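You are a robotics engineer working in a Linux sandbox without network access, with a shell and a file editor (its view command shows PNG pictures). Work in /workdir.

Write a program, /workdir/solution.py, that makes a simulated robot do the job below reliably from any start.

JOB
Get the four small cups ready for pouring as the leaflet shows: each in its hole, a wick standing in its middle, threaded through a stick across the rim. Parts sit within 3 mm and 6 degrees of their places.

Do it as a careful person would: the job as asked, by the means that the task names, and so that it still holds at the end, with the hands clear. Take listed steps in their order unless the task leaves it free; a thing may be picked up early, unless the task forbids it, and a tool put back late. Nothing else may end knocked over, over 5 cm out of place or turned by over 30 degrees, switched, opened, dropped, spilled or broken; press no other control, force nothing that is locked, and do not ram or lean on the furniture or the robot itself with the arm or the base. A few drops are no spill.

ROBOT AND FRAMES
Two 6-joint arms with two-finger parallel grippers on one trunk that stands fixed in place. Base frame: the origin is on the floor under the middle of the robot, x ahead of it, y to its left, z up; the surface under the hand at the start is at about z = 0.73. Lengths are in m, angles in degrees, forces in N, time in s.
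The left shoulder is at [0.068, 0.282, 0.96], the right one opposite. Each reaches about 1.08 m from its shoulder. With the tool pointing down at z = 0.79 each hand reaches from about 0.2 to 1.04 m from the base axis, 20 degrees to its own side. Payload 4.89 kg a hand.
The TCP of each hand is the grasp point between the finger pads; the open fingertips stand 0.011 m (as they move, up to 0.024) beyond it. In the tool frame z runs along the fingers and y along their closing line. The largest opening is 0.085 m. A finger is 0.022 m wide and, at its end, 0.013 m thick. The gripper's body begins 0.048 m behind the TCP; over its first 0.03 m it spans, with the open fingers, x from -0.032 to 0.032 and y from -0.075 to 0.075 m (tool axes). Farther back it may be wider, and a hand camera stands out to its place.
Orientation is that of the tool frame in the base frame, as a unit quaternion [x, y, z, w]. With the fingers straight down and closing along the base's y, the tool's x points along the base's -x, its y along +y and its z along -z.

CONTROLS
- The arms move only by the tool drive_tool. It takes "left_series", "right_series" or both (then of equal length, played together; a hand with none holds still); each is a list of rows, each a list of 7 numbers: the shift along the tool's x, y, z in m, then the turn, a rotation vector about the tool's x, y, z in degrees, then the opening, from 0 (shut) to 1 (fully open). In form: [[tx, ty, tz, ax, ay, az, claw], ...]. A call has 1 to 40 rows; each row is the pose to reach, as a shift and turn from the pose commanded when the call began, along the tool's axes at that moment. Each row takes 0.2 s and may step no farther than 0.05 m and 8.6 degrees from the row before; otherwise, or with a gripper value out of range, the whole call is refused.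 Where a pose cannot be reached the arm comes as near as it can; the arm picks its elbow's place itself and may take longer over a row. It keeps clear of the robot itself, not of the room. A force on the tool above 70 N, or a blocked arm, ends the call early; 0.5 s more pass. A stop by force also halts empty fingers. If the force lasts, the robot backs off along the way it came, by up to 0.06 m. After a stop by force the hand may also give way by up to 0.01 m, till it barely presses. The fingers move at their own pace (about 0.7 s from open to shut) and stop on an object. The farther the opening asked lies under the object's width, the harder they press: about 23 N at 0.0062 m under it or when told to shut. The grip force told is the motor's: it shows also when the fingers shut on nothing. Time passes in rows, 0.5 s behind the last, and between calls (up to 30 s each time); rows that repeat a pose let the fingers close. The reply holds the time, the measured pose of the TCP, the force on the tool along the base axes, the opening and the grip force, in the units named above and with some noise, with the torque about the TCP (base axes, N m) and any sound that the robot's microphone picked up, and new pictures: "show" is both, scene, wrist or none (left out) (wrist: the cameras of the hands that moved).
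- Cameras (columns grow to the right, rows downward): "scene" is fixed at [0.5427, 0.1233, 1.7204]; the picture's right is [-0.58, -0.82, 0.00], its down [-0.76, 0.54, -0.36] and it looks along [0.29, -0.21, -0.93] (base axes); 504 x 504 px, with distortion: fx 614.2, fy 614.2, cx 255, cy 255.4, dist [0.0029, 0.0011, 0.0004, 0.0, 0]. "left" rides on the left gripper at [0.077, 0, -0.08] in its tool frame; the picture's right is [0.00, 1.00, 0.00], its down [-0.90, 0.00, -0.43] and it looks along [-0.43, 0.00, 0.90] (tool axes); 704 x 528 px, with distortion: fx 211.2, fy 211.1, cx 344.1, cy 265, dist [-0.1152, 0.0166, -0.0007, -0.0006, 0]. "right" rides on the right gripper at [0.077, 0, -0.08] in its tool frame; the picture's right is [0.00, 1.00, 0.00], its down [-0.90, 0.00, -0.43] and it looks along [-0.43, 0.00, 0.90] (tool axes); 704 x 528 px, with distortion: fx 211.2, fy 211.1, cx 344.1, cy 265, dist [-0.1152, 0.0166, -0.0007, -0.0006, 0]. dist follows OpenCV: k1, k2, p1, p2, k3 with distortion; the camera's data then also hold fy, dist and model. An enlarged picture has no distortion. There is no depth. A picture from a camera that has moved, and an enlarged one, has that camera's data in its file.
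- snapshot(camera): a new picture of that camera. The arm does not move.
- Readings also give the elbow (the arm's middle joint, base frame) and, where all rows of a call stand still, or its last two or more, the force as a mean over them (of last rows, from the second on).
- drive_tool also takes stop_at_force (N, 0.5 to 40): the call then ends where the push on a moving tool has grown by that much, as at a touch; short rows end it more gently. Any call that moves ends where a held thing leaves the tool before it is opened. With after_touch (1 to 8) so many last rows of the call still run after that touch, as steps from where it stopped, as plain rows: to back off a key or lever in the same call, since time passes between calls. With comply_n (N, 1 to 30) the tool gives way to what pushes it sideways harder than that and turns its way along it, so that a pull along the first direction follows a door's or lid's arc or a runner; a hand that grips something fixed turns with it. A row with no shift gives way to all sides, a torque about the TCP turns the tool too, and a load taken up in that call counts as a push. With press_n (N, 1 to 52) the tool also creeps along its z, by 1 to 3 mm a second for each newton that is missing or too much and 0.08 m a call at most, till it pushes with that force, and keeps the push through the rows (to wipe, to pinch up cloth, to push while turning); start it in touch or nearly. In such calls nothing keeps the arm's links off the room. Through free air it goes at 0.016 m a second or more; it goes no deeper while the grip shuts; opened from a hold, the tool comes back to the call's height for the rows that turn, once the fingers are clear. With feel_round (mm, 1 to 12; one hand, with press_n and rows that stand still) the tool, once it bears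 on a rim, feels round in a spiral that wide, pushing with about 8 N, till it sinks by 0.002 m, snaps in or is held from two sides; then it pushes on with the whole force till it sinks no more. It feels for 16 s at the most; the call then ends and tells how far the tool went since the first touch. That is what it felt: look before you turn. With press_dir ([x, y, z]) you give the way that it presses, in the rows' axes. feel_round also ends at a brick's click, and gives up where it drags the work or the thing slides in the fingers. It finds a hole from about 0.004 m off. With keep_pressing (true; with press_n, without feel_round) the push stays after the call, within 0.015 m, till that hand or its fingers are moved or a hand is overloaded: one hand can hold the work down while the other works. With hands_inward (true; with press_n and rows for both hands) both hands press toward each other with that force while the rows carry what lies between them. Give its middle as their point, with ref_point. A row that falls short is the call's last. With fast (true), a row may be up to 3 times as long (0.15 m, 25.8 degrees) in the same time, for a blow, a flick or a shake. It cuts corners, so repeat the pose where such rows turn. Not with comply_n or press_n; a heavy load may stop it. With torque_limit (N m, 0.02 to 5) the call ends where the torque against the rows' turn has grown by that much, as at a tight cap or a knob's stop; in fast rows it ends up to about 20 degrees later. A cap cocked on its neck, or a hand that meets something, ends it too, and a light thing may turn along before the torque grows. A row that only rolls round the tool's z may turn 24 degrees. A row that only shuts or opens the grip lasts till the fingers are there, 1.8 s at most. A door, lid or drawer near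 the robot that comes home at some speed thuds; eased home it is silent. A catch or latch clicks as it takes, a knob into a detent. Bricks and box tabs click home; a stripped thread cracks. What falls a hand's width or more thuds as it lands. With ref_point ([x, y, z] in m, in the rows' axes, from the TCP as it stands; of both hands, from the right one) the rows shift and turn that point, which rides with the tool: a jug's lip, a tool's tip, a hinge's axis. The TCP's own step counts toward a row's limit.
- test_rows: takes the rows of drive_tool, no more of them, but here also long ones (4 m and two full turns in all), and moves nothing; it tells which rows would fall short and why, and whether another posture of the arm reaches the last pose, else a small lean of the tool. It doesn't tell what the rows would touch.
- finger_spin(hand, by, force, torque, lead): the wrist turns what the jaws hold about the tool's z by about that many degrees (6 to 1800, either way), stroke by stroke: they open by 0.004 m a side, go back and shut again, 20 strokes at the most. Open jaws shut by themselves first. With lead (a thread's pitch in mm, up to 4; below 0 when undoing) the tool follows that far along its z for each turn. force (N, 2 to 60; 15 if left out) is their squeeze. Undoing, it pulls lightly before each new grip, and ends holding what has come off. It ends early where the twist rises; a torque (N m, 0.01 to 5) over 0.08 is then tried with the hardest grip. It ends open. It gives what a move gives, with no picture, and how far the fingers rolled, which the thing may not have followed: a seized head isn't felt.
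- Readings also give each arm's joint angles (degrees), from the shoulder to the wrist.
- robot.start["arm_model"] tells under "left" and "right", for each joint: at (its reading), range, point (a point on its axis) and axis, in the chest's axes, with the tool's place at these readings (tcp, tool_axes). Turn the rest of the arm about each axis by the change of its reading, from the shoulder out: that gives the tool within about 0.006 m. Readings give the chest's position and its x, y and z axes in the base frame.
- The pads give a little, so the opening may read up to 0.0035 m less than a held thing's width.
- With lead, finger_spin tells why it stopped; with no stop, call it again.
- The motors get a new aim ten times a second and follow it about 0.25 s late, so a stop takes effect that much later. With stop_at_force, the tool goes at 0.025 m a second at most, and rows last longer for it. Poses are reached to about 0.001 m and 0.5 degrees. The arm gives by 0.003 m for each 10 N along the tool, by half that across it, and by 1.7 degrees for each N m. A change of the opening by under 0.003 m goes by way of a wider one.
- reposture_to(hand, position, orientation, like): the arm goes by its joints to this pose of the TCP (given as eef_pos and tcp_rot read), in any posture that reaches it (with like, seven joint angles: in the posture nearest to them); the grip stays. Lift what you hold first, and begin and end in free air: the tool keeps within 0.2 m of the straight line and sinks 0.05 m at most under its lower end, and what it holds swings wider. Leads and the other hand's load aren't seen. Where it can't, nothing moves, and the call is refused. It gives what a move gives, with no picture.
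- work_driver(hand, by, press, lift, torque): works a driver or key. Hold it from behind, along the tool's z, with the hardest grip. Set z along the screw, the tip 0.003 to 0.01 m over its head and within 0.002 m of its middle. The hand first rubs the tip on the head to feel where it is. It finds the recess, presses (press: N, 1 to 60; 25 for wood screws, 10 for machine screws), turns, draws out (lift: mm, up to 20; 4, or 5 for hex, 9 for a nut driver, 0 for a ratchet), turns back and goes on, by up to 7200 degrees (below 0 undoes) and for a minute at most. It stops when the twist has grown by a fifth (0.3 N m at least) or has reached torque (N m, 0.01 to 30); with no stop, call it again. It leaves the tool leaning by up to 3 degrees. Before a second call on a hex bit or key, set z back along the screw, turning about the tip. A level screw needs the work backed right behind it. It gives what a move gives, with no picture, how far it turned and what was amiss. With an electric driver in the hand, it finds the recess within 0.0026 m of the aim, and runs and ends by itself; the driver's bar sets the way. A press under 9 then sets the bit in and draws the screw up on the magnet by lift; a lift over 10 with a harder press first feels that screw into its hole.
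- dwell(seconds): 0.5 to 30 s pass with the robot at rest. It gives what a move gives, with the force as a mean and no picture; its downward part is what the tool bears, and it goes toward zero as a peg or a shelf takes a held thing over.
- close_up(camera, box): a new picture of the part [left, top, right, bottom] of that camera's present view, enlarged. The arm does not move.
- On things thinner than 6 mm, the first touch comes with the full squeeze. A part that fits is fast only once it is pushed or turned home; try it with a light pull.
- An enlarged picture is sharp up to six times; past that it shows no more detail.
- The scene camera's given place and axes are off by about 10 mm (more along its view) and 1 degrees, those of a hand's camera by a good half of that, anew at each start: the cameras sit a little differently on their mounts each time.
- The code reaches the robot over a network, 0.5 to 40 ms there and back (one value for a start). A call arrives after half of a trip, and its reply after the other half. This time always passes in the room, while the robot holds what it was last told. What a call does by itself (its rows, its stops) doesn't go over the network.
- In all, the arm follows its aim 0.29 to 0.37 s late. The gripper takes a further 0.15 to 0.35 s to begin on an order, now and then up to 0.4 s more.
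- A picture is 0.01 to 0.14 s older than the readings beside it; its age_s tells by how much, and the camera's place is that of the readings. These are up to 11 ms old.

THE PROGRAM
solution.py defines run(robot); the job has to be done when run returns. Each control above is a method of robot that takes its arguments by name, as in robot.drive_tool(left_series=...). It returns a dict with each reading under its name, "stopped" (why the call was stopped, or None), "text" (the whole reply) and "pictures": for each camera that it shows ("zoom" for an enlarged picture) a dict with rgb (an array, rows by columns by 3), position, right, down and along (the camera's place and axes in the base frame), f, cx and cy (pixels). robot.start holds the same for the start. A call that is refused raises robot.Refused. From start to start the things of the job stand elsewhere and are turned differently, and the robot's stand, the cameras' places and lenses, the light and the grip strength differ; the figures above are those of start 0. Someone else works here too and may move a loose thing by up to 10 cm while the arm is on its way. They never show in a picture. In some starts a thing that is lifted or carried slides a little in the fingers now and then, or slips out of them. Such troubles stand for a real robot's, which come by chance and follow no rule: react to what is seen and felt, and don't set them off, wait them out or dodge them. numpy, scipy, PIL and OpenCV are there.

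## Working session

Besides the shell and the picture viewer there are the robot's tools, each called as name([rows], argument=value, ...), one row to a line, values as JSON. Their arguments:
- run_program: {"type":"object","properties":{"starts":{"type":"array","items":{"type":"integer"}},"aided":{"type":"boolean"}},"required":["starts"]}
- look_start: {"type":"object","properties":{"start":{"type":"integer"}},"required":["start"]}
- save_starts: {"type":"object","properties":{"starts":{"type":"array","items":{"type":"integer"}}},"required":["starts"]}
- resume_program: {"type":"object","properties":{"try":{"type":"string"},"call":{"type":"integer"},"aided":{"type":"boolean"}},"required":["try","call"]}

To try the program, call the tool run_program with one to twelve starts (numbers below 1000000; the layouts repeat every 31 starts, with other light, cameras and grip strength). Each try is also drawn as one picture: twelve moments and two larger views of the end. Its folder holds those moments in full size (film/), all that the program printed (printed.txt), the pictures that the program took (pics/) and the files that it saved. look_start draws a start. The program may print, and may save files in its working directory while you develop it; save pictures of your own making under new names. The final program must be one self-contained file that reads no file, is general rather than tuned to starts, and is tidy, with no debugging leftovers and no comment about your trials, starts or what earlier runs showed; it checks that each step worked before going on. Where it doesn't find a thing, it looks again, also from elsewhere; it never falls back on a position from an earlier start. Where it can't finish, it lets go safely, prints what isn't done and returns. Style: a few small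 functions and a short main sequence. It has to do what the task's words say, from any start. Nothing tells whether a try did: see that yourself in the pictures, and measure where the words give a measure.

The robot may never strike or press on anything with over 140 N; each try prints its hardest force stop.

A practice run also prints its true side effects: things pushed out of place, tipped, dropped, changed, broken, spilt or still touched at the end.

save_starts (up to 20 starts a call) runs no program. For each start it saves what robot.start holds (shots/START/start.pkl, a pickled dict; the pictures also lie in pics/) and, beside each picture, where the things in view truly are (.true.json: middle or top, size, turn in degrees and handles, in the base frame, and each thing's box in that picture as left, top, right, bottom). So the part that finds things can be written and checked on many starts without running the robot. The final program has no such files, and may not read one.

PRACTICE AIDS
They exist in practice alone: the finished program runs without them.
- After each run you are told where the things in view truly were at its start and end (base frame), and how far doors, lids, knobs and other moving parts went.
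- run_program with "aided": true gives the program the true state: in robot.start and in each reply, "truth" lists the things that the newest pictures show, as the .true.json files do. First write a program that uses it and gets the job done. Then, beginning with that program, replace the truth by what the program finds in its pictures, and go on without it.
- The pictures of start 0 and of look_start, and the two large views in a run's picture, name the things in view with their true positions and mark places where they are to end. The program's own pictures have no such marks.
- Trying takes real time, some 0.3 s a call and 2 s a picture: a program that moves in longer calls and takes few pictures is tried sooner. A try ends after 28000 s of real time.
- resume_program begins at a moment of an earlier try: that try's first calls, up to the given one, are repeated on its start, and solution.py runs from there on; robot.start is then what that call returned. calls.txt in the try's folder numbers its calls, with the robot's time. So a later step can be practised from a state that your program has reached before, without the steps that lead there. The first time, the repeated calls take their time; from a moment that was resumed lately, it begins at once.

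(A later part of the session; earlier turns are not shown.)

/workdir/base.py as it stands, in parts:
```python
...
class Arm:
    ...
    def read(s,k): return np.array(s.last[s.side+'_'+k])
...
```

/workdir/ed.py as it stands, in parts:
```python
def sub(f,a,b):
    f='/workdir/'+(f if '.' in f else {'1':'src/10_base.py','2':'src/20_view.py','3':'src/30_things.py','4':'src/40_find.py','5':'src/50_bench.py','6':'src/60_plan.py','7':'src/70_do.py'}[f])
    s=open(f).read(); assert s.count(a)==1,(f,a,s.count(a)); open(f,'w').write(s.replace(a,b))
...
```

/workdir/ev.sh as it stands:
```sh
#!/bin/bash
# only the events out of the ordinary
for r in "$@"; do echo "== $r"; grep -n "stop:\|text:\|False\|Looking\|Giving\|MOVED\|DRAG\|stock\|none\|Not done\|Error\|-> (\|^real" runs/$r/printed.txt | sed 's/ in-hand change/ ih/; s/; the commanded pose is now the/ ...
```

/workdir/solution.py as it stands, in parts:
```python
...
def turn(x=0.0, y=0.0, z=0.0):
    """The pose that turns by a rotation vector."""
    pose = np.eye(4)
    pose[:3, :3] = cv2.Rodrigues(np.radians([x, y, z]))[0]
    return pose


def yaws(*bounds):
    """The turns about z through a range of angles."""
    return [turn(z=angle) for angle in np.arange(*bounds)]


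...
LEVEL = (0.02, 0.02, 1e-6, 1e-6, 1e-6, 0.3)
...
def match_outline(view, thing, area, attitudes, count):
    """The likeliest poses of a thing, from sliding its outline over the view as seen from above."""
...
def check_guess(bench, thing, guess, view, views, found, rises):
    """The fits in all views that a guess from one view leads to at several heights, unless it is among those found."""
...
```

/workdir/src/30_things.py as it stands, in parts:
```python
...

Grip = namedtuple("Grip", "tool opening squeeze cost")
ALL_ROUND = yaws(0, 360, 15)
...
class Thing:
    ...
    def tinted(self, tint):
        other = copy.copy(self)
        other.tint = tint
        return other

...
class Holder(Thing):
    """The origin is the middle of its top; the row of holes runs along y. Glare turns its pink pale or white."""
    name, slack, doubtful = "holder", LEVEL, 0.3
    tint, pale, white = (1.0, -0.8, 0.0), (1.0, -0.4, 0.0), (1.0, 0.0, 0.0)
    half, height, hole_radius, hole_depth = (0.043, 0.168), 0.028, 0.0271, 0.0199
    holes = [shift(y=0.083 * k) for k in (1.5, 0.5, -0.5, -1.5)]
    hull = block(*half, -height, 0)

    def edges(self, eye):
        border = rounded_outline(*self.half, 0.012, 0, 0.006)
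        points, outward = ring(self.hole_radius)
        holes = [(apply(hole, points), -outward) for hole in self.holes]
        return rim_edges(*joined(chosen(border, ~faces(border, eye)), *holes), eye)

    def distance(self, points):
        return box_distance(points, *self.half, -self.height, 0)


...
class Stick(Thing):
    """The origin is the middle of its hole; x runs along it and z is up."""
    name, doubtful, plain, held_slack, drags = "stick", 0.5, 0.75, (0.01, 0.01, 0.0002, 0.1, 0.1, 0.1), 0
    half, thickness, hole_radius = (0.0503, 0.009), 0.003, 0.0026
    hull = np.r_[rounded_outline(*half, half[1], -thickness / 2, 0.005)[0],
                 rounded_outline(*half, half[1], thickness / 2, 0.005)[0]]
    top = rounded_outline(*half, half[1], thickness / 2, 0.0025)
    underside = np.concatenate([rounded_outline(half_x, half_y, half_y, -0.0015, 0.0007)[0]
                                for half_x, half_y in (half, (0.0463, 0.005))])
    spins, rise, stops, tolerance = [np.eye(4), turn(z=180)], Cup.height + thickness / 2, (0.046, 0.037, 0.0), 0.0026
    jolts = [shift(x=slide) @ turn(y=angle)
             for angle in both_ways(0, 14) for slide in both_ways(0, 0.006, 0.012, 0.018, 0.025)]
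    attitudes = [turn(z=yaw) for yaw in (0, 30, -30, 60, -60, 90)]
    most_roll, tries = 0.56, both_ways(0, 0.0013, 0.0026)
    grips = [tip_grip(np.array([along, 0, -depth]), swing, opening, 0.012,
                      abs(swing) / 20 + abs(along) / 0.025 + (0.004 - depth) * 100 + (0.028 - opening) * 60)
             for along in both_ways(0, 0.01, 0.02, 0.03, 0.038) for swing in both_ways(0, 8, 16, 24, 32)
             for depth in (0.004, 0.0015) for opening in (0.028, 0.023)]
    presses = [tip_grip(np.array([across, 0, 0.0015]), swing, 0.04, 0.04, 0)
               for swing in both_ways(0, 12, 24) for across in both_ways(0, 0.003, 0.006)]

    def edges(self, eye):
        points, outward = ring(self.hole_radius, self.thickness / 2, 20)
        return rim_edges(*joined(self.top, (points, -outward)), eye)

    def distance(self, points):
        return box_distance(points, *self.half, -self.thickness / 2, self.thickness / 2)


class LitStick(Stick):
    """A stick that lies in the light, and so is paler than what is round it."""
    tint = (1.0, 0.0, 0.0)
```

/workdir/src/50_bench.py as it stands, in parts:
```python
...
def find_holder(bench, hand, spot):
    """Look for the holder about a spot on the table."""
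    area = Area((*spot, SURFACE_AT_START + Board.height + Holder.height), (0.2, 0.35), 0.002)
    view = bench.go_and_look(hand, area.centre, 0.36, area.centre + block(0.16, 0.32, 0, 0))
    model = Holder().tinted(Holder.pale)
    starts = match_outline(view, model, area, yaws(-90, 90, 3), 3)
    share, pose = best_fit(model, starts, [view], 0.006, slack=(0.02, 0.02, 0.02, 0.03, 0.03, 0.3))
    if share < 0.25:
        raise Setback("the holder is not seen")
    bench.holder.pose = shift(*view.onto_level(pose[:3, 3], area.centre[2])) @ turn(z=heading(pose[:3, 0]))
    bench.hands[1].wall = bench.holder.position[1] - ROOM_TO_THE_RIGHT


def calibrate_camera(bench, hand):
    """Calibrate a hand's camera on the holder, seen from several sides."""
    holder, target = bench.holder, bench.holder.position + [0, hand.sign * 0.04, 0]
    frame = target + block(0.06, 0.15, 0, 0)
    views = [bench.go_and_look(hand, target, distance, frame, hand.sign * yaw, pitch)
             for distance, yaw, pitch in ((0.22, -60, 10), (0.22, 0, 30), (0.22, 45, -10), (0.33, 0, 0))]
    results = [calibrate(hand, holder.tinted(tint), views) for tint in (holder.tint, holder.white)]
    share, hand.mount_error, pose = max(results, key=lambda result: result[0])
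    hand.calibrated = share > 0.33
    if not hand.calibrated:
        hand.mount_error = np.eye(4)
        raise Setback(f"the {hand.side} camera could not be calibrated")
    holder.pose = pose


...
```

```bash
cd /workdir; sed -n 56,147p src/40_find.py; cat src/60_plan.py
```

```text
def check_guess(bench, thing, guess, view, views, found, rises):
    """The fits in all views that a guess from one view leads to at several heights, unless it is among those found."""
    share, guess = best_fit(thing, [guess], [view], 0.003, finest=0.001, slack=LEVEL)
    known = any(other > 0.5 and np.linalg.norm(np.subtract(*view.pixels(np.array([pose, guess])[:, :3, 3])))
                < 0.008 / view.pixel_size(guess[:3, 3]) for other, pose in found)
    if share < 0.35 or known:
        return []
    thing.pose = guess
    starts = [placed(guess, view.onto_level(guess[:3, 3], guess[2, 3] + rise)) for rise in rises]
    return [best_fit(thing, starts, [bench.screened(other, thing) for other in views], 0.003, 0.65)]


def find_sticks(bench, views, area):
    """The known sticks and those that lie low, lean on the board's edge, or lie on the holder or its cups."""
    def sticks(least):
        return [stick for stick in distinct(Stick, found, least) if stick.body[:, 2].min() > area.centre[2] - 0.005]

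    found = [(1.0, thing.pose) for thing in bench.things if isinstance(thing, Stick)]
    level, rolled = yaws(-90, 90, 5), [yaw @ turn(x=35) for yaw in yaws(0, 360, 6)]
    for attitudes, rise, spread in ((level, 0.01, 0.01), (rolled, 0.01, 0.01), (level, 0.06, 0.02)):
        for view in views:
            if len(sticks(0.68 if view is not views[0] else 0.55)) >= len(Holder.holes):
                return sticks(0.55)
            for guess in match_outline(view, LitStick(), area.raised(rise), attitudes, 5):
                found += check_guess(bench, LitStick(), guess, view, views, found, (0.0, -spread, spread))
    return sticks(0.55)


def stem_likeness(view, points, direction):
    """How much a two-dimensional array of points looks like parts of thin stems that run in a direction."""
    across = 2.2 * Wick.radius * unit(np.cross(points - view.eye, direction))
    left, middle, right = (view.colours(view.pixels(points + side * across)) for side in (-1, 0, 1))
    return saturated(np.sqrt(np.maximum(np.mean((middle - left) * (middle - right), axis=2), 0))) * view.sees(points)


def find_wicks(views, area):
    """The wicks that stand on the table or the board."""
    wick, rises, shown = Wick(), np.linspace(0.015, Wick.length - 0.003, 16), 0
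    for view in views:
        pixels = np.dstack(np.meshgrid(*map(np.arange, view.clear.shape[::-1])))
        image = np.float32(stem_likeness(view, view.points_at(pixels, area.centre[2] + wick.length / 2), UP))
        shown += np.sqrt(np.mean([area.resample(view, image, rise) for rise in rises], axis=0))
    looks = sum(area.resample(view, np.float32(view.clear), wick.length / 2) for view in views)
    candidates = [best_fit(wick, [shift(*position + rise * UP) for rise in (Board.height, 0)], views, 0.001, 0.55,
                           slack=(0.01, 0.01, 0.001, 0.03, 0.03, 0.03))
                  for _, position in area.peaks(shown / (looks + 1), 28, 0.012)]
    return distinct(Wick, candidates, 0.45)


def thin_lines(view, z, count=24):
    """The straight lines in a view that look most like stems, each as two points on a level plane."""
    grey = np.uint8(np.clip(150 * view.image.mean(axis=2), 0, 255))
    lines = view.points_at(cv2.createLineSegmentDetector().detect(grey)[0].reshape(-1, 2, 2), z)
    across = Wick.radius * unit(np.cross(lines - view.eye, np.diff(lines, axis=1)))
    lines = np.r_[lines + across, lines - across]
    spans = np.diff(lines, axis=1)
    likeness = stem_likeness(view, np.linspace(lines[:, 0], lines[:, 1], 16, axis=1), spans).mean(axis=1)
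    lengths = np.linalg.norm(spans[:, 0], axis=1)
    return lines[np.argsort(-likeness ** 2 * np.minimum(lengths, 0.04) * (lengths < 0.13))[:count]]


def guess_fallen_wicks(views, area, known, count=20):
    """Likely poses of wicks in any attitude, from thin lines that two views share; a few poses for each line."""
    lines, stems = [thin_lines(view, area.centre[2] + 0.03) for view in views], []
    for (view, own), (other, others) in itertools.combinations(zip(views, lines), 2):
        normals, sights = np.cross(others[:, 0] - other.eye, others[:, 1] - other.eye), own - view.eye
        with np.errstate(all="ignore"):
            depths = normals @ (other.eye - view.eye) / (sights @ normals.T)
        stems.append((view.eye + sights[:, None] * depths.transpose(0, 2, 1)[..., None]).reshape(-1, 2, 3))
    stems = np.concatenate(stems)
    stems = stems[np.all(np.abs(stems - area.centre - 0.06 * UP) < [*area.half, 0.065], axis=(1, 2))]
    for thing in known:
        stems = stems[thing.clearance(stems.mean(axis=1)) > 0.005]
    ways = unit(np.diff(stems, axis=1))
    points = stems.mean(axis=1, keepdims=True) + ways * np.arange(-0.1, 0.1, 0.002)[:, None]
    likeness = sum(stem_likeness(view, points, ways) for view in views) / (sum(view.sees(points) for view in views) + 1)
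    scores = cv2.filter2D(likeness, -1, np.repeat([[-1.5, 0, 1, 0, -1.5]], [8, 4, 41, 4, 8], axis=1))
    guesses = []
    for best in np.argsort(-scores.max(axis=1)):
        middle = points[best, scores[best].argmax()]
        if len(guesses) < count and all(np.linalg.norm(middle - other) > 0.008 for other, _ in guesses):
            guesses.append((middle, ways[best, 0]))
    return [[shift(*middle) @ pointing(sign * way) @ shift(z=slide - Wick.length / 2)
             for sign in (1, -1) for slide in (0, -0.008, 0.008)] for middle, way in guesses]


def find_level(thing, lookouts, views, area):
    """The best supported pose of a big thing that stands level in an area, as (support, pose)."""
    starts = [pose for view in lookouts for pose in match_outline(view, thing, area, yaws(-45, 46, 2), 2)]
    return best_fit(thing, starts + [thing.pose] * (thing.pose is not None), views, 0.004, slack=LEVEL)


# ---------------------------------------------------------------- planning

Carry = namedtuple("Carry", "hand thing grip start goal station cost")
Drag = namedtuple("Drag", "hand thing grip start end way")


def leeway(bench, hand, thing, pose, grip):
    """How much room a hand has when it holds a thing at a pose with a grip; none if it cannot lift it from there."""
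    tool = pose @ grip.tool
    if not (hand.reaches(tool) and hand.reaches(shift(z=0.04) @ tool)):
        return 0.0
    underlay = [other for other in bench.things if isinstance(thing, Stick) and isinstance(other, Cup)
                and pose[2, 3] > other.body[:, 2].max() - 0.002 and other.overlaps(apply(pose, thing.hull))]
    return bench.room(tool, grip.opening, [thing, *underlay])


def stance(bench, hand, thing, pose, grip):
    """The best spin of a thing at a pose for a hand to hold it with a grip, as (cost, spun pose).

    A twisted wrist, little room, and an arm so stretched that it has to draw in while it lifts add to the cost.
    """
    options, best = [], (np.inf, None)
    for spin in thing.spins:
        tool = pose @ spin @ grip.tool
        if tool[2, 2] < -0.5 and abs(tool[2, 1]) < thing.most_roll:
            options.append((abs(yaw_and_lean(tool)[0] - hand.facing(tool[:3, 3])) / 150, pose @ spin))
    for twist, spun in sorted(options, key=lambda option: option[0]):
        room = leeway(bench, hand, thing, spun, grip) if twist + 0.7 < best[0] else 0.0
        if room > 0.0008:
            outline = np.r_[gripper_points(grip.opening), apply(inverse(grip.tool), thing.hull)]
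            stretched = not hand.reaches(bench.raised(spun @ grip.tool, outline))
            best = min(best, (twist + 0.003 / room + 1.5 * stretched, spun), key=lambda option: option[0])
    return best


def direct_plan(bench, thing, goal, station=None, limit=9.0):
    """The cheapest way to carry a thing to a goal in one grip, or None."""
    best = None
    for grip in bench.grips(thing):
        for hand in bench.hands:
            if grip.cost + 1.5 < limit:
                start_cost, start = stance(bench, hand, thing, thing.pose, grip)
                goal_cost, end = stance(bench, hand, thing, goal, grip) if start is not None else (np.inf, None)
                if grip.cost + start_cost + goal_cost < limit:
                    limit = grip.cost + start_cost + goal_cost
                    best = Carry(hand, thing, grip, start, end, station, limit)
    return best


def is_free(bench, thing, pose, margin):
    """Whether a thing at a pose keeps a margin from the holder and from all other things."""
    body = apply(pose, thing.hull)
    return all(other.clearance(body).min() > margin and not other.overlaps(body)
               for other in [bench.holder, *bench.things] if other is not thing)


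def resting_places(bench, thing):
    """Free poses on the board, or on the strip of table before it, in which a thing rests; upright and near first."""
    poses = []
    for (x, level), y in itertools.product(((0.055, 0), (-0.14, -Board.height)), np.arange(-0.15, 0.26, 0.08)):
        for attitude in thing.attitudes:
            hull = apply(attitude, thing.hull)
            offset = [x, y, level] - np.r_[hull.mean(axis=0)[:2], hull[:, 2].min()]
            if level == 0 or attitude is thing.attitudes[0] and np.ptp(hull[:, 0]) < 0.065:
                poses.append(bench.board.pose @ shift(*offset) @ attitude)
    return sorted((pose for pose in poses if is_free(bench, thing, pose, 0.012)),
                  key=lambda pose: apart(pose, thing.pose) - pose[2, 2])


def holds_at(bench, thing, pose, count=8):
    """The best few ways for each hand to hold a thing at a pose, as (cost, hand, grip, spun pose)."""
    found = []
    for grip in bench.grips(thing):
        for hand in bench.hands:
            if sum(option[1] is hand for option in found) < count:
                cost, spun = stance(bench, hand, thing, pose, grip)
                found += [(grip.cost + cost, hand, grip, spun)] if spun is not None else []
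    return sorted(found, key=lambda option: option[0])


def relay_plan(bench, thing, goal):
    """The cheapest way to put a thing down where a new grip can take it to the goal, or None."""
    firsts, seconds, best = holds_at(bench, thing, thing.pose), holds_at(bench, thing, goal), None
    for rest in resting_places(bench, thing) if firsts and seconds else []:
        onward = next((cost + more for cost, hand, grip, _ in seconds
                       for more in [stance(bench, hand, thing, rest, grip)[0]] if more < np.inf), np.inf)
        for cost, hand, grip, start in firsts:
            if cost + onward + 0.7 < (best.cost if best else np.inf):
                more, end = stance(bench, hand, thing, rest, grip)
                total = cost + more + onward + apart(rest, thing.pose) + apart(rest, goal)
                if total < (best.cost if best else np.inf):
                    best = Carry(hand, thing, grip, start, end, None, total)
    return best


def slide(bench, stick, length, angle):
    """The poses of a stick that is drawn flat along the ground and off the board's edge, or None if it is blocked."""
    level = min(bench.table, bench.board.position[2], key=lambda z: abs(z - stick.body[:, 2].min()))
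    flat = shift(*stick.position[:2], level + Stick.thickness / 2) @ turn(z=heading(stick.pose[:3, 0]))
    poses = [flat @ shift(*part * turn(z=angle)[:3, 0]) for part in np.linspace(0, length, 9)]
    overlaps = [np.sum(bench.board.clearance(apply(pose, Stick.hull) + 0.001 * UP) < 0) for pose in poses]
    if (overlaps[-3] or np.any(np.diff(overlaps) > 0) or not all(is_free(bench, stick, at, 0.002) for at in poses[2:])
            or poses[-1][0, 3] < min(flat[0, 3], bench.board.position[0] - Board.half[0] - 0.045)):
        return None
    return [shift(z=Board.height * (overlap > 0)) @ pose for pose, overlap in zip(poses, overlaps)]


def drag_plan(bench, stick):
    """A way to draw a stick aside under the fingertips, towards where it lies flat and can be gripped, or None.

    A stick lags behind the fingers, so they go farther than it has to, and a long way is taken in stages.
    """
    easy_grips = [grip for grip in stick.grips if grip.cost < 3][::3]
    angles = both_ways(90) + both_ways(45, 135) + both_ways(0, 15, 165) + [180] + both_ways(7, 173)
    for length, angle in itertools.product((0.013, 0.03, 0.06, 0.09, 0.14, 0.2), angles):
        way = slide(bench, stick, length, angle)
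        if way and any(leeway(bench, hand, stick, way[-3] @ spin, grip) > 0.003
                       for grip, hand, spin in itertools.product(easy_grips, bench.hands, stick.spins)):
            way = [pose for pose in way if apart(pose, way[0]) < 0.091]
            for press, hand, spin in itertools.product(stick.presses, bench.hands[::-1], stick.spins):
                tools = [pose @ spin @ turn(z=90) @ press.tool for pose in way]
                if abs(yaw_and_lean(tools[0])[0] - hand.facing(stick.position)) < 100 and all(
                        hand.reaches(tool) and bench.room(tool, press.opening, [stick]) > 0.0015 for tool in tools):
                    start = shift(z=(way[-1] - way[0])[2, 3]) @ tools[0]
                    return Drag(hand, stick, press, start, tools[-1], way)
    return None


def covering(bench, thing):
    """The loose things that lie over a thing."""
    return [other for other in bench.loose if other.overlaps(thing.body) and other.middle[2] > thing.middle[2]]


def clearing_plan(bench, thing):
    """A way to put a thing well aside, or first what lies over it; None if there is none."""
    while covering(bench, thing):
        thing = covering(bench, thing)[0]
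    rests = [rest for rest in resting_places(bench, thing) if apart(rest, thing.pose) > 0.12 and rest[2, 2] > 0.9]
    return next(filter(None, (direct_plan(bench, thing, rest) for rest in rests[:6])), None)


def candidates(bench, kind):
    """The loose things of a kind, each with a station that it is meant for; one at a station stays there."""
    things = [thing for thing in bench.loose if isinstance(thing, kind)]
    if kind is Cup:
        return [(thing, CUP_ORDER.index(thing.colour)) for thing in things]
    places = {index: bench.place_for(kind, index) for index in bench.lacking(kind)}
    near = [(thing, index) for thing in things for index in places if apart(thing.pose, places[index]) < 0.03]
    farthest = max(places, key=lambda index: sum(apart(places[index], thing.pose) for thing in things))
    return near or [(thing, farthest) for thing in things]


def in_the_way(bench, thing, index):
    """The loose things that lie over a thing or at its place."""
    place = apply(bench.place_for(Cup, index), Cup.hull)
    return covering(bench, thing) + [other for other in bench.loose if other is not thing and other.overlaps(place)]


def next_plan(bench, kind):
    """The best next move towards placing the things of a kind, or None."""
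    pairs = sorted(candidates(bench, kind), key=lambda pair: not pair[0].examined)
    free = [(thing, bench.place_for(kind, index), index) for thing, index in pairs
            if not in_the_way(bench, thing, index)]
    best = None
    for thing, goal, index in free:
        best = direct_plan(bench, thing, goal, index, best.cost - 0.4 if best else 9.0) or best
    if best and kind is Stick and best.thing.drags < 4 and leeway(bench, best.hand, best.thing, best.start,
                                                                  best.grip) < 0.002:
        best = drag_plan(bench, best.thing) or best
    blockers = [other for pair in pairs for other in in_the_way(bench, *pair)]
    blockers += [other for other in bench.loose for thing, _, _ in free if 0 < apart(other.pose, thing.pose) < 0.09]
    detours = itertools.chain((relay_plan(bench, thing, goal) for thing, goal, _ in free),
                              (drag_plan(bench, thing) for thing, _, _ in free if kind is Stick),
                              (clearing_plan(bench, other) for other in blockers))
    return best or next(filter(None, detours), None)
```

```bash
cd /workdir; cat src/10_base.py; cat build.sh
```

```text
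"""Get four paper cups ready for pouring: cups into the holder, a wick into each, a stick over each wick.

Lengths are in metres, angles in degrees, and a pose is a 4 x 4 matrix in the base frame.
"""
import copy
import functools
import itertools
from collections import namedtuple

import cv2
import numpy as np
from scipy.optimize import linprog
from scipy.spatial.transform import Rotation

UP = np.array([0.0, 0.0, 1.0])


class Setback(Exception):
    """A step did not work out."""


# ---------------------------------------------------------------- geometry

def shift(x=0.0, y=0.0, z=0.0):
    pose = np.eye(4)
    pose[:3, 3] = x, y, z
    return pose


def turn(x=0.0, y=0.0, z=0.0):
    """The pose that turns by a rotation vector."""
    pose = np.eye(4)
    pose[:3, :3] = cv2.Rodrigues(np.radians([x, y, z]))[0]
    return pose


def yaws(*bounds):
    """The turns about z through a range of angles."""
    return [turn(z=angle) for angle in np.arange(*bounds)]


def rotation_vector(pose):
    return Rotation.from_matrix(pose[:3, :3]).as_rotvec(degrees=True)


def inverse(pose):
    return np.linalg.inv(pose)


def apply(pose, points):
    return points @ pose[:3, :3].T + pose[:3, 3]


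def placed(pose, position):
    """The same orientation at another position."""
    return shift(*(position - pose[:3, 3])) @ pose


def nudged(pose, change):
    """A pose shifted by change[:3] and turned about its origin by change[3:] radians, in base axes."""
    return placed(turn(*np.degrees(change[3:])) @ pose, pose[:3, 3] + change[:3])


def difference(pose, other):
    """The change that nudges another pose into a pose."""
    return np.r_[(pose - other)[:3, 3], np.radians(rotation_vector(pose @ inverse(other)))]


def unit(vectors):
    return vectors / (np.linalg.norm(vectors, axis=-1, keepdims=True) + 1e-12)


def angle_between(a, b):
    return np.degrees(np.arccos(np.clip(unit(a) @ unit(b), -1, 1)))


def heading(vector):
    return np.degrees(np.arctan2(vector[1], vector[0]))


def pointing(axis):
    """A turn that takes z onto an axis and keeps y level."""
    return turn(z=heading(axis)) @ turn(y=angle_between(axis, UP))


def apart(a, b):
    """The level distance between two poses."""
    return np.linalg.norm(a[:2, 3] - b[:2, 3])


def ring(radius, z=0.0, count=48):
    """Points on a level circle about the z axis, and the outward direction at each."""
    angles = (np.arange(count) + 0.5) * 2 * np.pi / count
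    outward = np.c_[np.cos(angles), np.sin(angles), np.zeros(count)]
    return radius * outward + z * UP, outward


def block(half_x, half_y, low, high):
    """The corners of a box about the z axis."""
    return np.array(list(itertools.product((-half_x, half_x), (-half_y, half_y), (low, high))))


# ---------------------------------------------------------------- the arms

FULL_OPENING = 0.085
WARM_GREY = (1.08, 1.0, 0.91)
POINTING_DOWN = turn(y=180)
CAMERA_MOUNT = shift(0.077, 0, -0.08) @ turn(z=90) @ turn(x=-25.5)
SHOULDERS = {"left": np.array([0.06, 0.42, 0.96]), "right": np.array([0.06, -0.42, 0.96])}
TOOL_LENGTH, WRIST_OFFSET, WRIST_LINK, ARM_RADIUS = 0.242, 0.134, 0.1, 0.075
LONGEST_STRETCH, DEEPEST_DIP = 0.812, 0.05
PARKING, ARMS_APART = np.array([0.38, 0.38, 1.02]), 0.26


def tool_frame(yaw=0.0, pitch=0.0):
    """Fingers down with the camera behind them, facing along yaw and swung forward by pitch."""
    return turn(z=yaw) @ POINTING_DOWN @ turn(y=-pitch)


def yaw_and_lean(pose):
    """Split a tool's orientation into its yaw and the lean that follows, as a rotation vector."""
    axis = -pose[:3, 2]
    lean = unit(np.cross(UP, axis)) * angle_between(UP, axis)
    return heading(-(turn(*-lean) @ pose)[:3, 0]), lean


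def straight_way(start, goal, step):
    """Tool poses along a straight line; the yaw never passes round behind the wrist."""
    (yaw0, lean0), (yaw1, lean1) = yaw_and_lean(start), yaw_and_lean(goal)
    travel, swing = goal[:3, 3] - start[:3, 3], np.hypot(yaw1 - yaw0, np.linalg.norm(lean1 - lean0))
    count = int(max(np.linalg.norm(travel) / step, swing / 7.5)) + 1
    return [placed(turn(*(lean0 + t * (lean1 - lean0))) @ tool_frame(yaw0 + t * (yaw1 - yaw0)),
                   start[:3, 3] + t * travel) for t in np.arange(1, count + 1) / count]


def way_out(tool):
    """The most upward direction in which open fingers slide off what lies between them."""
    return unit(UP - tool[2, 1] * tool[:3, 1])


def fingertip(width):
    """How far the fingertips stand beyond the TCP at an opening."""
    return np.sqrt(0.0575 ** 2 - (width / 2 - 0.0057) ** 2) - 0.033


def finger_parts(width):
    """The fingers and their links as wedges of eight corners each, in the tool frame."""
    gap, tip = width / 2, fingertip(width)
    slices = [(tip, 0.011, gap, gap + 0.008), (tip - 0.004, 0.011, gap, gap + 0.008),
              (tip - 0.007, 0.011, gap, gap + 0.014), (tip - 0.036, 0.011, gap, gap + 0.016),
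              (tip - 0.041, 0.02, gap, gap + 0.033), (-0.05, 0.02, gap, 0.075)]
    return [np.array([[x, side * y, z] for z, half, inner, outer in pair
                      for x in (-half, half) for y in (inner, outer)])
            for side in (-1, 1) for pair in zip(slices, slices[1:])]


def skin(corners, spacing):
    """Points all over the faces of a wedge or box of eight corners."""
    points = corners.reshape(2, 2, 2, 3)
    for axis in range(3):
        count = int(np.linalg.norm(np.diff(points, axis=axis), axis=-1).max() / spacing) + 2
        points = np.linspace(points.take(0, axis), points.take(1, axis), count, axis=axis)
    on_face = np.ones(points.shape[:3], bool)
    on_face[1:-1, 1:-1, 1:-1] = False
    return points[on_face]


GRIPPER_BODY = np.r_[skin(block(0.036, 0.078, -0.08, -0.047), 0.02), skin(block(0.045, 0.045, -0.17, -0.08), 0.045),
                     skin(block(0.04, 0.03, -0.12, -0.062) + [0.068, 0, 0], 0.02),
                     skin(block(0.06, 0.06, -0.3, -0.17), 0.065)]


@functools.cache
def gripper_points(width):
    fingers = [skin(part, 0.0058 if part[:, 2].min() > -0.03 else 0.02) for part in finger_parts(width)]
    return np.unique(np.concatenate([*fingers, GRIPPER_BODY]).round(5), axis=0)


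def colour_cast(rgb):
    """The colour cast of a hand's camera, from the gripper's body at the foot of its picture."""
    rows, columns = rgb.shape[:2]
    body = rgb[rows * 7 // 8:, columns * 2 // 5:columns * 3 // 5].mean(axis=(0, 1)) + 0.5
    return np.float32(body / body[1] / WARM_GREY)


class Hand:
    """One arm with its gripper and its camera."""

    def __init__(self, robot, side):
        self.robot, self.side, self.sign = robot, side, np.sign(SHOULDERS[side][1])
        self.reply = robot.start
        self.commanded = self.pose
        self.lens = robot.start["pictures"][side]
        self.cast = colour_cast(self.lens["rgb"])
        self.asked_width = min(self.width, FULL_OPENING)
        self.mount_error, self.calibrated = np.eye(4), False
        self.place_errors, self.wall = [], -np.inf
        self.load, self.load_in_tool, self.grip = None, None, None

    @property
    def width(self):
        return self.reply[self.side + "_width"]

    @property
    def pose(self):
        rotation = Rotation.from_quat(self.reply[self.side + "_tcp_rot"]).as_rotvec(degrees=True)
        return shift(*self.reply[self.side + "_eef_pos"]) @ turn(*rotation)

    @property
    def outline(self):
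        """Points on the gripper and on what it holds, in the tool frame."""
        points = gripper_points(round(self.asked_width, 3))
        return points if self.load is None else np.r_[points, apply(self.load_in_tool, self.load.hull)]

    def facing(self, position):
        """The yaw in which the arm points at a position."""
        return heading(position - SHOULDERS[self.side])

    def reaches(self, pose):
        wrist = pose[:3, 3] - TOOL_LENGTH * pose[:3, 2] - SHOULDERS[self.side]
        aside = np.arcsin(min(1.0, WRIST_OFFSET / np.hypot(*wrist[:2]))) * self.sign
        swing = np.arctan2(wrist[1], wrist[0]) + aside
        ahead = np.array([np.cos(swing), np.sin(swing), 0])
        link = unit(pose[2, 2] * -ahead + pose[:3, 2] @ ahead * UP)
        forearm_end = wrist - WRIST_LINK * link
        outermost = SHOULDERS[self.side][1] + min(forearm_end @ ahead * ahead[1], wrist[1]) - ARM_RADIUS
        other_hand = PARKING * [1, -self.sign, 1] - SHOULDERS[self.side]
        return (0.3 < np.hypot(forearm_end @ ahead, forearm_end[2]) < LONGEST_STRETCH
                and forearm_end[2] > -DEEPEST_DIP and outermost > self.wall
                and all(np.hypot(*(joint - other_hand)[:2]) > ARMS_APART for joint in (wrist, forearm_end))
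                and angle_between(link, -pose[:3, 0]) < 150 and abs(yaw_and_lean(pose)[0]) < 165)

    def drive(self, poses, width=None, **options):
        """Play tool poses as rows, and tell whether they were stopped early.

        Rows count from the commanded pose. The joints' friction leaves each reading a little off it, so its
        estimate follows the readings only in part, unless the arm has set it anew.
        """
        widths = np.broadcast_to(self.asked_width if width is None else width, len(poses))
        steps, self.asked_width = inverse(self.commanded) @ poses, widths[-1]
        rows = [np.r_[step[:3, 3], rotation_vector(step), np.clip(width / FULL_OPENING, 0, 1)].tolist()
                for step, width in zip(steps, widths)]
        try:
            self.reply = self.robot.drive_tool(**{self.side + "_series": rows}, **options)
        except self.robot.Refused as refusal:
            raise Setback(f"a move of the {self.side} hand was refused: {refusal}") from None
        miss = difference(self.pose, poses[-1])
        fell_short = np.linalg.norm(miss[:3]) > 0.004 or "out of reach" in self.reply["text"]
        anew = self.reply["stopped"] or "press_n" in options or fell_short
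        self.commanded = self.pose if anew else nudged(poses[-1], miss / 4)
        return bool(self.reply["stopped"])

    def follow(self, goals, step, width=None, **options):
        """Go through the goals in turn and come to rest at the last; tell whether a stop came first."""
        legs = zip((self.commanded, *goals), goals)
        way = [pose for start, goal in legs for pose in straight_way(start, goal, step)]
        parts = [way[first:first + 38] for first in range(0, len(way), 38)]
        return any(self.drive(rows + rows[-1:] * 2, width, **options) for rows in parts)

    def move(self, *goals, width=None):
        """Go through free air. A hand that holds nothing goes on when it is told that a thing has left it."""
        stopped = self.follow(goals, 0.045, width)
        if stopped and self.load is None and "left the tool" in self.reply["stopped"]:
            nearest = np.argmin([np.linalg.norm((goal - self.pose)[:3, 3]) for goal in goals])
            stopped = self.follow(goals[nearest:], 0.045, width)
        if stopped:
            raise Setback(f"the {self.side} hand was stopped: {self.reply['stopped']}")

    def feel_towards(self, goal, step=0.004):
        """Go slowly to a goal, and tell whether a touch ended the way."""
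        return self.follow([goal], step, stop_at_force=2.0)

    def settle(self, goal, point, tolerance):
        """Come down to a goal afresh until a point that rides on the tool is well over its place."""
        for _ in range(6):
            if apart(self.pose @ point, goal @ point) < tolerance:
                break
            self.move(shift(z=0.002) @ goal, goal)

    def set_width(self, width):
        self.drive([self.commanded] * 3, width)

    def close_to(self, width, steps):
        """Close the fingers, the last of the way in small steps so as not to dent a soft thing."""
        if steps > 1:
            self.drive([self.commanded] * steps, np.linspace(width + 0.007, width, steps))
        self.set_width(width)

    def pinches(self):
        """Whether something keeps the fingers from closing; a soft thing may take a second reading to feel."""
        for _ in range(2):
            if (self.width > self.asked_width + 0.0012
                    or self.asked_width > 0 and self.reply[self.side + "_gripper_force"] > 0.35):
                return True
            self.set_width(self.asked_width)
        return False

    def photograph(self, points):
        """An enlarged picture from the hand's camera that takes in the points."""
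        seen = apply(inverse(self.pose @ CAMERA_MOUNT @ self.mount_error), points)
        seen[:, 2] = np.maximum(seen[:, 2], 0.02)
        lens, size = self.lens, np.array(self.lens["rgb"].shape[1::-1])
        matrix = np.array([[lens["f"], 0, lens["cx"]], [0, lens.get("fy", lens["f"]), lens["cy"]], [0, 0, 1]])
        pixels = cv2.projectPoints(seen, np.zeros(3), np.zeros(3), matrix, lens.get("dist"))[0][:, 0]
        middle = np.clip((pixels.min(0) + pixels.max(0)) / 2, size / 8, size * 7 / 8)
        half = np.maximum(np.ptp(pixels, axis=0) / 2, size / 12)
        box = np.r_[np.maximum(middle - half, 0), np.minimum(middle + half, size)]
        picture = self.robot.close_up(camera=self.side, box=[int(v) for v in box])["pictures"]["zoom"]
        axes = Rotation.from_matrix(np.c_[picture["right"], picture["down"], picture["along"]])
        camera = shift(*picture["position"]) @ turn(*axes.as_rotvec(degrees=True))
        self.place_errors.append((camera @ inverse(CAMERA_MOUNT) - self.pose)[:3, 3])
        camera = shift(*-np.median(self.place_errors, axis=0)) @ camera
        return View(picture, self, camera @ inverse(CAMERA_MOUNT))
#!/bin/bash
cd /workdir
if [ "$1" = final ]; then cat src/*.py > solution.py; else cat src/*.py dev.py $1 > solution.py; fi
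python3 -c "import solution" && wc -l solution.py
```

```bash
cd /workdir; cat > e2.py <<'E'
from ed import *
import re
p='src/30_things.py';s=open(p).read()
s=s[:s.index('\n\nclass LitStick')];open(p,'w').write(s)
sub('3','''    """The origin is the middle of its hole; x runs along it and z is up."""
''','''    """The origin is the middle of its hole; x runs along it and z is up. In the light it is paler than its ground."""
''')
sub('3','''    name, slack, doubtful = "holder", LEVEL, 0.3
    tint, pale, white = (1.0, -0.8, 0.0), (1.0, -0.4, 0.0), (1.0, 0.0, 0.0)
''','''    name, tint, slack, doubtful = "holder", PINK, LEVEL, 0.3
''')
sub('3','''Grip = namedtuple("Grip"''','''PINK, PALE_PINK, BRIGHT = (1.0, -0.8, 0.0), (1.0, -0.4, 0.0), (1.0, 0.0, 0.0)
Grip = namedtuple("Grip"''')
sub('5','Holder().tinted(Holder.pale)','Holder().tinted(PALE_PINK)')
sub('5','(holder.tint, holder.white)','(PINK, BRIGHT)')
sub('4','''    level, rolled = yaws(-90, 90, 5), [yaw @ turn(x=35) for yaw in yaws(0, 360, 6)]
''','''    model, level, rolled = Stick().tinted(BRIGHT), yaws(-90, 90, 5), [yaw @ turn(x=35) for yaw in yaws(0, 360, 6)]
''')
sub('4','match_outline(view, LitStick(),','match_outline(view, model,')
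sub('4','check_guess(bench, LitStick(),','check_guess(bench, model,')
E
python3 e2.py; tail -5 src/30_things.py; ./build.sh; awk 'length>120{print FILENAME":"FNR}' src/*.py; python3 -m pyflakes solution.py 2>/dev/null | head
```

```text
        points, outward = ring(self.hole_radius, self.thickness / 2, 20)
        return rim_edges(*joined(self.top, (points, -outward)), eye)

    def distance(self, points):
        return box_distance(points, *self.half, -self.thickness / 2, self.thickness / 2)
1876 solution.py
```

run_program(starts=[1027,1016], aided=true)

```text
start 1027: the program ran to its end; ended at 1165 s after 639 calls; force stops 0; side effects: none; picture: runs/032_start1027/film.png
truly, at the start (base frame, m): small paper cup middle [0.895, -0.047, 0.77], turned 0.0 degrees; long wick middle [0.77, 0.245, 0.784], turned 0.0 degrees; drilled craft stick middle [0.724, -0.245, 0.739], turned -113.0 degrees; small paper cup middle [0.895, 0.12, 0.77], turned 40.0 degrees; long wick middle [0.813, 0.197, 0.784], turned 0.0 degrees; drilled craft stick middle [0.784, -0.33, 0.739], turned -138.0 degrees; small paper cup middle [0.895, -0.13, 0.77], turned 80.0 degrees; long wick middle [0.856, 0.245, 0.784], turned 0.0 degrees; drilled craft stick middle [0.942, -0.208, 0.74], turned -179.0 degrees; small paper cup middle [0.895, 0.037, 0.77], turned 120.0 degrees; long wick middle [0.899, 0.197, 0.784], turned 0.0 degrees; drilled craft stick middle [0.946, -0.321, 0.737], turned 89.0 degrees; polka dot cup holder middle [0.787, -0.005, 0.753], turned -90.0 degrees
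truly, at the end (base frame, m): small paper cup middle [0.787, 0.12, 0.778], turned 4.0 degrees; long wick middle [0.786, 0.037, 0.797], turned -11.0 degrees; drilled craft stick middle [0.786, 0.121, 0.811], turned 0.0 degrees; small paper cup middle [0.788, 0.037, 0.778], turned 48.0 degrees; long wick middle [0.787, 0.121, 0.797], turned -11.0 degrees; drilled craft stick middle [0.787, 0.038, 0.811], turned -180.0 degrees; small paper cup middle [0.786, -0.047, 0.778], turned 96.0 degrees; long wick middle [0.787, -0.046, 0.797], turned -12.0 degrees; drilled craft stick middle [0.788, -0.046, 0.811], turned -180.0 degrees; small paper cup middle [0.787, -0.129, 0.778], turned 123.0 degrees; long wick middle [0.787, -0.128, 0.797], turned -10.0 degrees; drilled craft stick middle [0.788, -0.128, 0.811], turned 0.0 degrees; door middle [0.1, -0.672, 0.999], turned to 0.0 degrees (shut 0.0, open 100.0)
truly, parts that move: door turns from 0 (shut) to 100 (open) degrees: 0 at the start, 0 to 0 on the way, 0 at the end
1 -0.2] true y0.0 t0
    see  yellow cup [176, 177] True 0.54/0.63 (786.9 -128.7 747.3 y-29.6 t0.0) err [-0.1  0.3  0.3] true y123.0 t0
    see  wick [176, 177] True 0.73 (786.4 -127.4 752.3 y-29.7 t0.0) err [-0.6  0.6  0.3] true y-10.0 t0
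  => yellow cup 3 True [0.1 0.6] old
  => wick 3 True [-0.4  1.9] old
  => stick 3 True [0.3 1.2] new
    see  holder [178, 179] True 0.70 (787.0 -4.9 767.1 y0.3 t0.0) err [-0.   0.1  0.1] true y-90.0 t0
    see  stick [178, 179] True 0.75/0.77 (785.5 120.8 810.7 y0.3 t0.0) err [-0.5 -0.2 -0.3] true y0.0 t0
    see  orange cup [178, 179] True 0.61/0.67 (786.4 120.6 747.2 y29.4 t0.0) err [-0.6  0.6  0.2] true y4.0 t0
    see  wick [178, 179] True 0.76 (786.1 120.8 752.2 y-29.7 t0.0) err [-0.9 -0.2  0.2] true y-11.0 t0
  => orange cup 0 True [-0.  1.] old
  => wick 0 True [-0.4  1.1] old
  => stick 0 True [-0.9  1.2] old
    see  holder [180, 181] True 0.71 (786.9 -4.8 767.1 y0.1 t0.0) err [-0.1  0.2  0.1] true y-90.0 t0
    see  stick [180, 181] True 0.70/0.77 (786.7 38.4 810.7 y0.6 t0.0) err [-0.3  0.4 -0.3] true y-180.0 t0
    see  green cup [180, 181] True 0.52/0.65 (787.6 37.4 747.2 y-29.5 t0.0) err [-0.4  0.4  0.2] true y48.0 t0
    see  wick [180, 181] True 0.67 (785.5 37.7 752.2 y-29.6 t0.0) err [-0.5  0.7  0.2] true y-11.0 t0
  => green cup 1 True [0.8 0.8] old
  => wick 1 True [-1.3  1.1] old
  => stick 1 True [-0.   1.8] old
    see  holder [182, 183] True 0.71 (786.6 -4.6 767.1 y0.1 t0.0) err [-0.4  0.4  0.1] true y-90.0 t0
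    see  stick [182, 183] True 0.70/0.74 (787.6 -46.5 810.8 y0.3 t0.0) err [-0.4 -0.5 -0.2] true y-180.0 t0
    see  blue cup [182, 183] True 0.58/0.57 (786.2 -47.0 747.3 y28.5 t0.0) err [ 0.2 -0.   0.3] true y96.0 t0
    see  wick [182, 183] True 0.63 (786.6 -46.1 752.3 y-29.9 t0.0) err [-0.4 -0.1  0.3] true y-12.0 t0
  => blue cup 2 True [-0.5 -1. ] old
  => wick 2 True [-0.1 -0. ] old
  => stick 2 True [ 0.9 -0.5] old
    see  holder [184, 185] True 0.62 (786.6 -5.1 767.1 y0.2 t0.0) err [-0.4 -0.1  0.1] true y-90.0 t0
    see  stick [184, 185] True 0.69/0.72 (787.1 -128.5 810.8 y0.4 t0.0) err [-0.9 -0.5 -0.2] true y0.0 t0
    see  yellow cup [184, 185] True 0.56/0.66 (787.0 -129.1 747.3 y-29.6 t0.0) err [-0.  -0.1  0.3] true y123.0 t0
    see  wick [184, 185] True 0.73 (786.5 -127.9 752.3 y-29.7 t0.0) err [-0.5  0.1  0.3] true y-10.0 t0
  => yellow cup 3 True [0.  0.5] old
  => wick 3 True [-0.4  1.7] old
  => stick 3 True [0.2 1.1] old
real 1707 cpu 206 clock 1165 calls 639 pictures 186

start 1016: the program ran to its end; ended at 1020 s after 552 calls; force stops 0; side effects: none; picture: runs/032_start1016/film.png
truly, at the start (base frame, m): small paper cup middle [0.845, -0.097, 0.77], turned 0.0 degrees; long wick middle [0.72, 0.195, 0.784], turned 0.0 degrees; drilled craft stick middle [0.692, -0.374, 0.74], turned 25.0 degrees; small paper cup middle [0.845, 0.069, 0.77], turned 40.0 degrees; long wick middle [0.763, 0.147, 0.784], turned 0.0 degrees; drilled craft stick middle [0.906, -0.277, 0.738], turned 38.0 degrees; small paper cup middle [0.88, -0.187, 0.77], turned 34.0 degrees; long wick middle [0.806, 0.195, 0.784], turned 0.0 degrees; drilled craft stick middle [0.809, -0.31, 0.752], turned -90.0 degrees; small paper cup middle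 [0.845, -0.014, 0.77], turned 120.0 degrees; long wick middle [0.849, 0.147, 0.784], turned 0.0 degrees; drilled craft stick middle [0.946, -0.377, 0.732], turned 141.0 degrees; polka dot cup holder middle [0.737, -0.055, 0.753], turned -90.0 degrees; cup board middle [0.785, -0.07, 0.74], turned -90.0 degrees
truly, at the end (base frame, m): small paper cup middle [0.736, 0.07, 0.778], turned 3.0 degrees; long wick middle [0.738, -0.179, 0.797], turned -27.0 degrees; drilled craft stick middle [0.738, -0.18, 0.811], turned 0.0 degrees; small paper cup middle [0.736, -0.013, 0.778], turned 43.0 degrees; long wick middle [0.736, -0.096, 0.797], turned -26.0 degrees; drilled craft stick middle [0.737, -0.097, 0.811], turned 0.0 degrees; small paper cup middle [0.737, -0.097, 0.778], turned 51.0 degrees; long wick middle [0.737, -0.012, 0.797], turned -11.0 degrees; drilled craft stick middle [0.736, 0.07, 0.811], turned -180.0 degrees; small paper cup middle [0.737, -0.18, 0.778], turned 107.0 degrees; long wick middle [0.737, 0.069, 0.797], turned -12.0 degrees; drilled craft stick middle [0.737, -0.013, 0.811], turned -180.0 degrees
t0.0) err [-0.5  0.7  0.1] true y0.0 t0
    see  yellow cup [182, 183] True 0.53/0.64 (737.0 -179.6 747.6 y-45.0 t0.0) err [0.  0.4 0.6] true y107.0 t0
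    see  wick [182, 183] True 0.71 (737.7 -178.9 752.6 y-44.8 t0.0) err [-0.3  0.1  0.6] true y-27.0 t0
  => yellow cup 3 True [-0.2 -0.4] old
  => wick 3 True [0.5 0.4] old
  => stick 3 True [ 0.3 -0. ] new
    see  holder [184, 185] True 0.64 (737.6 -54.8 767.5 y0.3 t0.0) err [0.6 0.2 0.5] true y-90.0 t0
    see  stick [184, 185] True 0.74/0.75 (736.4 70.1 811.1 y0.4 t0.0) err [0.4 0.1 0.1] true y-180.0 t0
    see  orange cup [184, 185] True 0.61/0.65 (736.3 70.1 747.6 y-29.6 t0.0) err [0.3 0.1 0.6] true y3.0 t0
    see  wick [184, 185] True 0.73 (736.7 69.9 752.6 y-30.2 t0.0) err [-0.3  0.9  0.6] true y-12.0 t0
  => orange cup 0 True [-0.7  0.4] old
  => wick 0 True [-0.3  0.2] old
  => stick 0 True [-0.6  0.4] old
    see  holder [186, 187] True 0.71 (737.4 -55.0 767.5 y0.2 t0.0) err [0.4 0.  0.5] true y-90.0 t0
    see  stick [186, 187] True 0.74/0.76 (737.2 -12.8 811.1 y0.4 t0.0) err [0.2 0.2 0.1] true y-180.0 t0
    see  green cup [186, 187] True 0.62/0.64 (736.7 -12.4 747.6 y-29.6 t0.0) err [0.7 0.6 0.6] true y43.0 t0
    see  wick [186, 187] True 0.62 (736.7 -11.6 752.6 y-29.7 t0.0) err [-0.3  0.4  0.6] true y-11.0 t0
  => green cup 1 True [-0.6  1.1] old
  => wick 1 True [-0.5  1.8] old
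  => stick 1 True [-0.   0.7] old
    see  holder [188, 189] True 0.73 (737.0 -54.8 767.5 y0.2 t0.0) err [0.  0.2 0.5] true y-90.0 t0
    see  stick [188, 189] True 0.69/0.71 (737.0 -96.8 811.1 y0.4 t0.0) err [-0.   0.2  0.1] true y0.0 t0
    see  blue cup [188, 189] True 0.55/0.58 (737.5 -96.3 747.6 y30.1 t0.0) err [0.5 0.7 0.6] true y51.0 t0
    see  wick [188, 189] True 0.67 (736.3 -95.7 752.6 y-45.0 t0.0) err [0.3 0.3 0.6] true y-26.0 t0
  => blue cup 2 True [0.3 0. ] old
  => wick 2 True [-0.8  0.6] old
  => stick 2 True [-0.2 -0.4] old
    see  holder [190, 191] True 0.69 (736.9 -54.6 767.5 y0.2 t0.0) err [-0.1  0.4  0.5] true y-90.0 t0
    see  stick [190, 191] True 0.69/0.74 (737.4 -179.2 811.1 y0.5 t0.0) err [-0.6  0.8  0.1] true y0.0 t0
    see  yellow cup [190, 191] True 0.52/0.64 (736.9 -179.6 747.6 y-45.0 t0.0) err [-0.1  0.4  0.6] true y107.0 t0
    see  wick [190, 191] True 0.72 (737.9 -178.9 752.6 y-44.8 t0.0) err [-0.1  0.1  0.6] true y-27.0 t0
  => yellow cup 3 True [-0.4 -0.5] old
  => wick 3 True [0.5 0.2] old
  => stick 3 True [ 0.1 -0.1] old
real 1561 cpu 234 clock 1020 calls 552 pictures 192
```

```bash
cd /workdir; grep -h " cal " runs/032_*/printed.txt; ./ev.sh 032_start1027 032_start1016; ./build.sh final; cp solution.py final_b.py; awk 'length>120{print FILENAME":"FNR}' solution.py; grep -n "truth\|open(\|pickle\|DEV" solution.py
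```

```text
  cal left -0.8 (737.2 -54.7 767.2 y0.0 t0.0) 0.55 [-3.   1.1  2.4] [-0.2 -0.   0.5]
  cal left 0.0 (739.3 -54.0 769.9 y0.6 t0.0) 0.51 [-3.2  6.2  0.5] [0.2 0.3 0. ]
  cal right -0.8 (737.1 -54.7 767.5 y0.2 t0.0) 0.50 [ 4.  -1.9 -8.1] [ 0.3  0.5 -0.6]
  cal right 0.0 (739.3 -55.0 770.3 y-0.3 t0.0) 0.46 [  6.7   3.9 -11.6] [ 0.7 -0.3 -0.3]
  cal left -0.8 (787.1 -2.1 768.5 y0.4 t0.0) 0.41 [-1.3  4.1  5.7] [ 0.4 -0.  -0.7]
  cal left 0.0 (787.8 -2.8 767.7 y0.2 t0.0) 0.47 [-2.7  2.   7.7] [ 0.   0.1 -0.5]
  cal right -0.8 (786.8 -4.6 767.1 y0.1 t0.0) 0.57 [-3.3 -1.9 12.1] [-0.4 -0.3 -0.2]
  cal right 0.0 (785.9 -4.9 765.5 y0.2 t0.0) 0.54 [-2.  -4.1 12.9] [-0.5 -0.6 -0.4]
== 032_start1027
23:  stock 93s views 9 call 59 missing [0, 1, 0]
29:  stock 12s views 27 call 89 missing [0, 0, 0]
33:      stop: row 3 (right hand): the held thing left the tool [895.2 -45.7 801.6] [0.7, 1.3, -0.3]
48:    see  holder [52] False 0.17 (786.8 -4.7 767.1 y-0.0 t0.0) err [-0.3  0.3  0.1] true y-90.0 t0
50:    see  holder [53, 54] False 0.19 (786.8 -4.7 767.1 y-0.0 t0.0) err [-0.3  0.3  0.1] true y-90.0 t0
52:  => green cup 1 False [-0.7  1.6] new
62:  => green cup 1 False [1.1 1.5] new
65:      stop: row 2 (left hand): the held thing left the tool  [787.2  36.7 811.3] [0.8, 0.1, 0.5]
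69:    see  holder [62] False 0.19 (787.4 -5.6 767.1 y0.4 t0.0) err [ 0.4 -0.6  0.1] true y-90.0 t0
71:    see  holder [63, 64] False 0.29 (787.4 -5.6 767.1 y0.4 t0.0) err [ 0.4 -0.6  0.1] true y-90.0 t0
77:      stop: row 10 (right hand): the held thing left the tool; the commanded pose is now th [ 895.7 -130.2  800.3] [0.5, 0.2, 1.8]
89:      stop: row 1 (left hand): the held thing left the tool  [895.1  36.4 801.9] [-0.2, 0.5, 1.7]
121:  => wick 2 False [-0.3  1.1] new
144:  => green cup 1 False [-0.5 -0.2] old
145:  => wick 1 False [-2.3  1.4] new
146:  plan 0s c0.8 left wick -> (695.0 150.2 730.1 y-30.0 t0.0) grip [ 0.  0. 90.] open 18 yaw/lean -30 0 -> -30 0 call 351
154:      stop: row 10 (left hand): the held thing left the tool [784.8  35.1 811.8] [-0.1, 0.1, -0.3]
234:  DRAG right (945.4 -320.9 736.2 y89.3 t25.7) -> (958.4 -321.0 731.6 y89.3 t0.0) (np.float64(-0.6523740474945202), array([-0., -0.,  0.])) call 539
235:    see  stick [148] False 0.25 (945.4 -320.9 736.2 y89.3 t25.7) err [-43.6  29.1   4.2] true y79.0 t0
236:Looking again: the stick is not where it was.
267:  stock 2s views 157 call 585 missing [0, 0, 0]
270:      text: right hand out of reach, approached as far as the arm can: row 11 (row 11: joint 3 at its end (1 is at the shoulder); short by 0.005 m and 7.0 degrees)
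272:      text: right hand out of reach, approached as far as the arm can: row 8 (row 8: joint 3 at its end (1 is at the shoulder); short by 0.02 m and 0.0 degrees)
313:real 1707 cpu 206 clock 1165 calls 639 pictures 186
== 032_start1016
25:  stock 27s views 9 call 63 missing [0, 0, 0]
29:      stop: row 2 (right hand): the held thing left the tool [845.6 -96.4 800.9] [-0.2, -0.4, 0.2]
31:    see held orange cup [32] False 0.39 (845.4 -96.3 857.7 y30.0 t0.1) err [  0.4   0.6 118.7] true y4.0 t0 ih [0.1 0.1 0. ] [-0.   0.1  0.1] w54.2
32:Looking again: the orange cup is not in the fingers as it was.
52:  stock 33s views 33 call 123 missing [0, 0, 0]
67:      stop: row 10 (left hand): the held thing left the tool [845.9  69.9 801.3] [-0.5, 0.3, 0.4]
79:      stop: row 10 (right hand): the held thing left the tool; the commanded pose is now th [ 880.7 -185.9  801.6] [-0.1, -0.2, 0.1]
84:      stop: row 8 (right hand): the held thing left the tool [738.1 -96.  808.2] [-0.4, 0.2, -0.5]
92:      stop: row 10 (left hand): the held thing left the tool [846.  -13.1 800.9] [0.0, 0.1, -1.0]
93:      stop: row 1 (left hand): the held thing left the tool  [846.  -13.1 801. ] [-0.6, 0.3, -0.9]
155:      stop: row 14 (right hand): the held thing left the tool; the commanded pose is now th [790.6 -12.2 889.2] [0.2, 0.0, -1.0]
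156:Looking again: the right hand was stopped: row 14 (right hand): the held thing left the tool measured one.
184:  stock 68s views 113 call 360 missing [0, 0, 0]
218:      stop: row 8 (right hand): the held thing left the tool [ 693.8 -375.4  818.5] [2.1, -1.1, -2.1]
219:Looking again: the right hand was stopped: row 8 (right hand): the held thing left the tool measured one.
249:  stock 3s views 154 call 476 missing [0, 0, 0]
308:real 1561 cpu 234 clock 1020 calls 552 pictures 192
1780 solution.py
```

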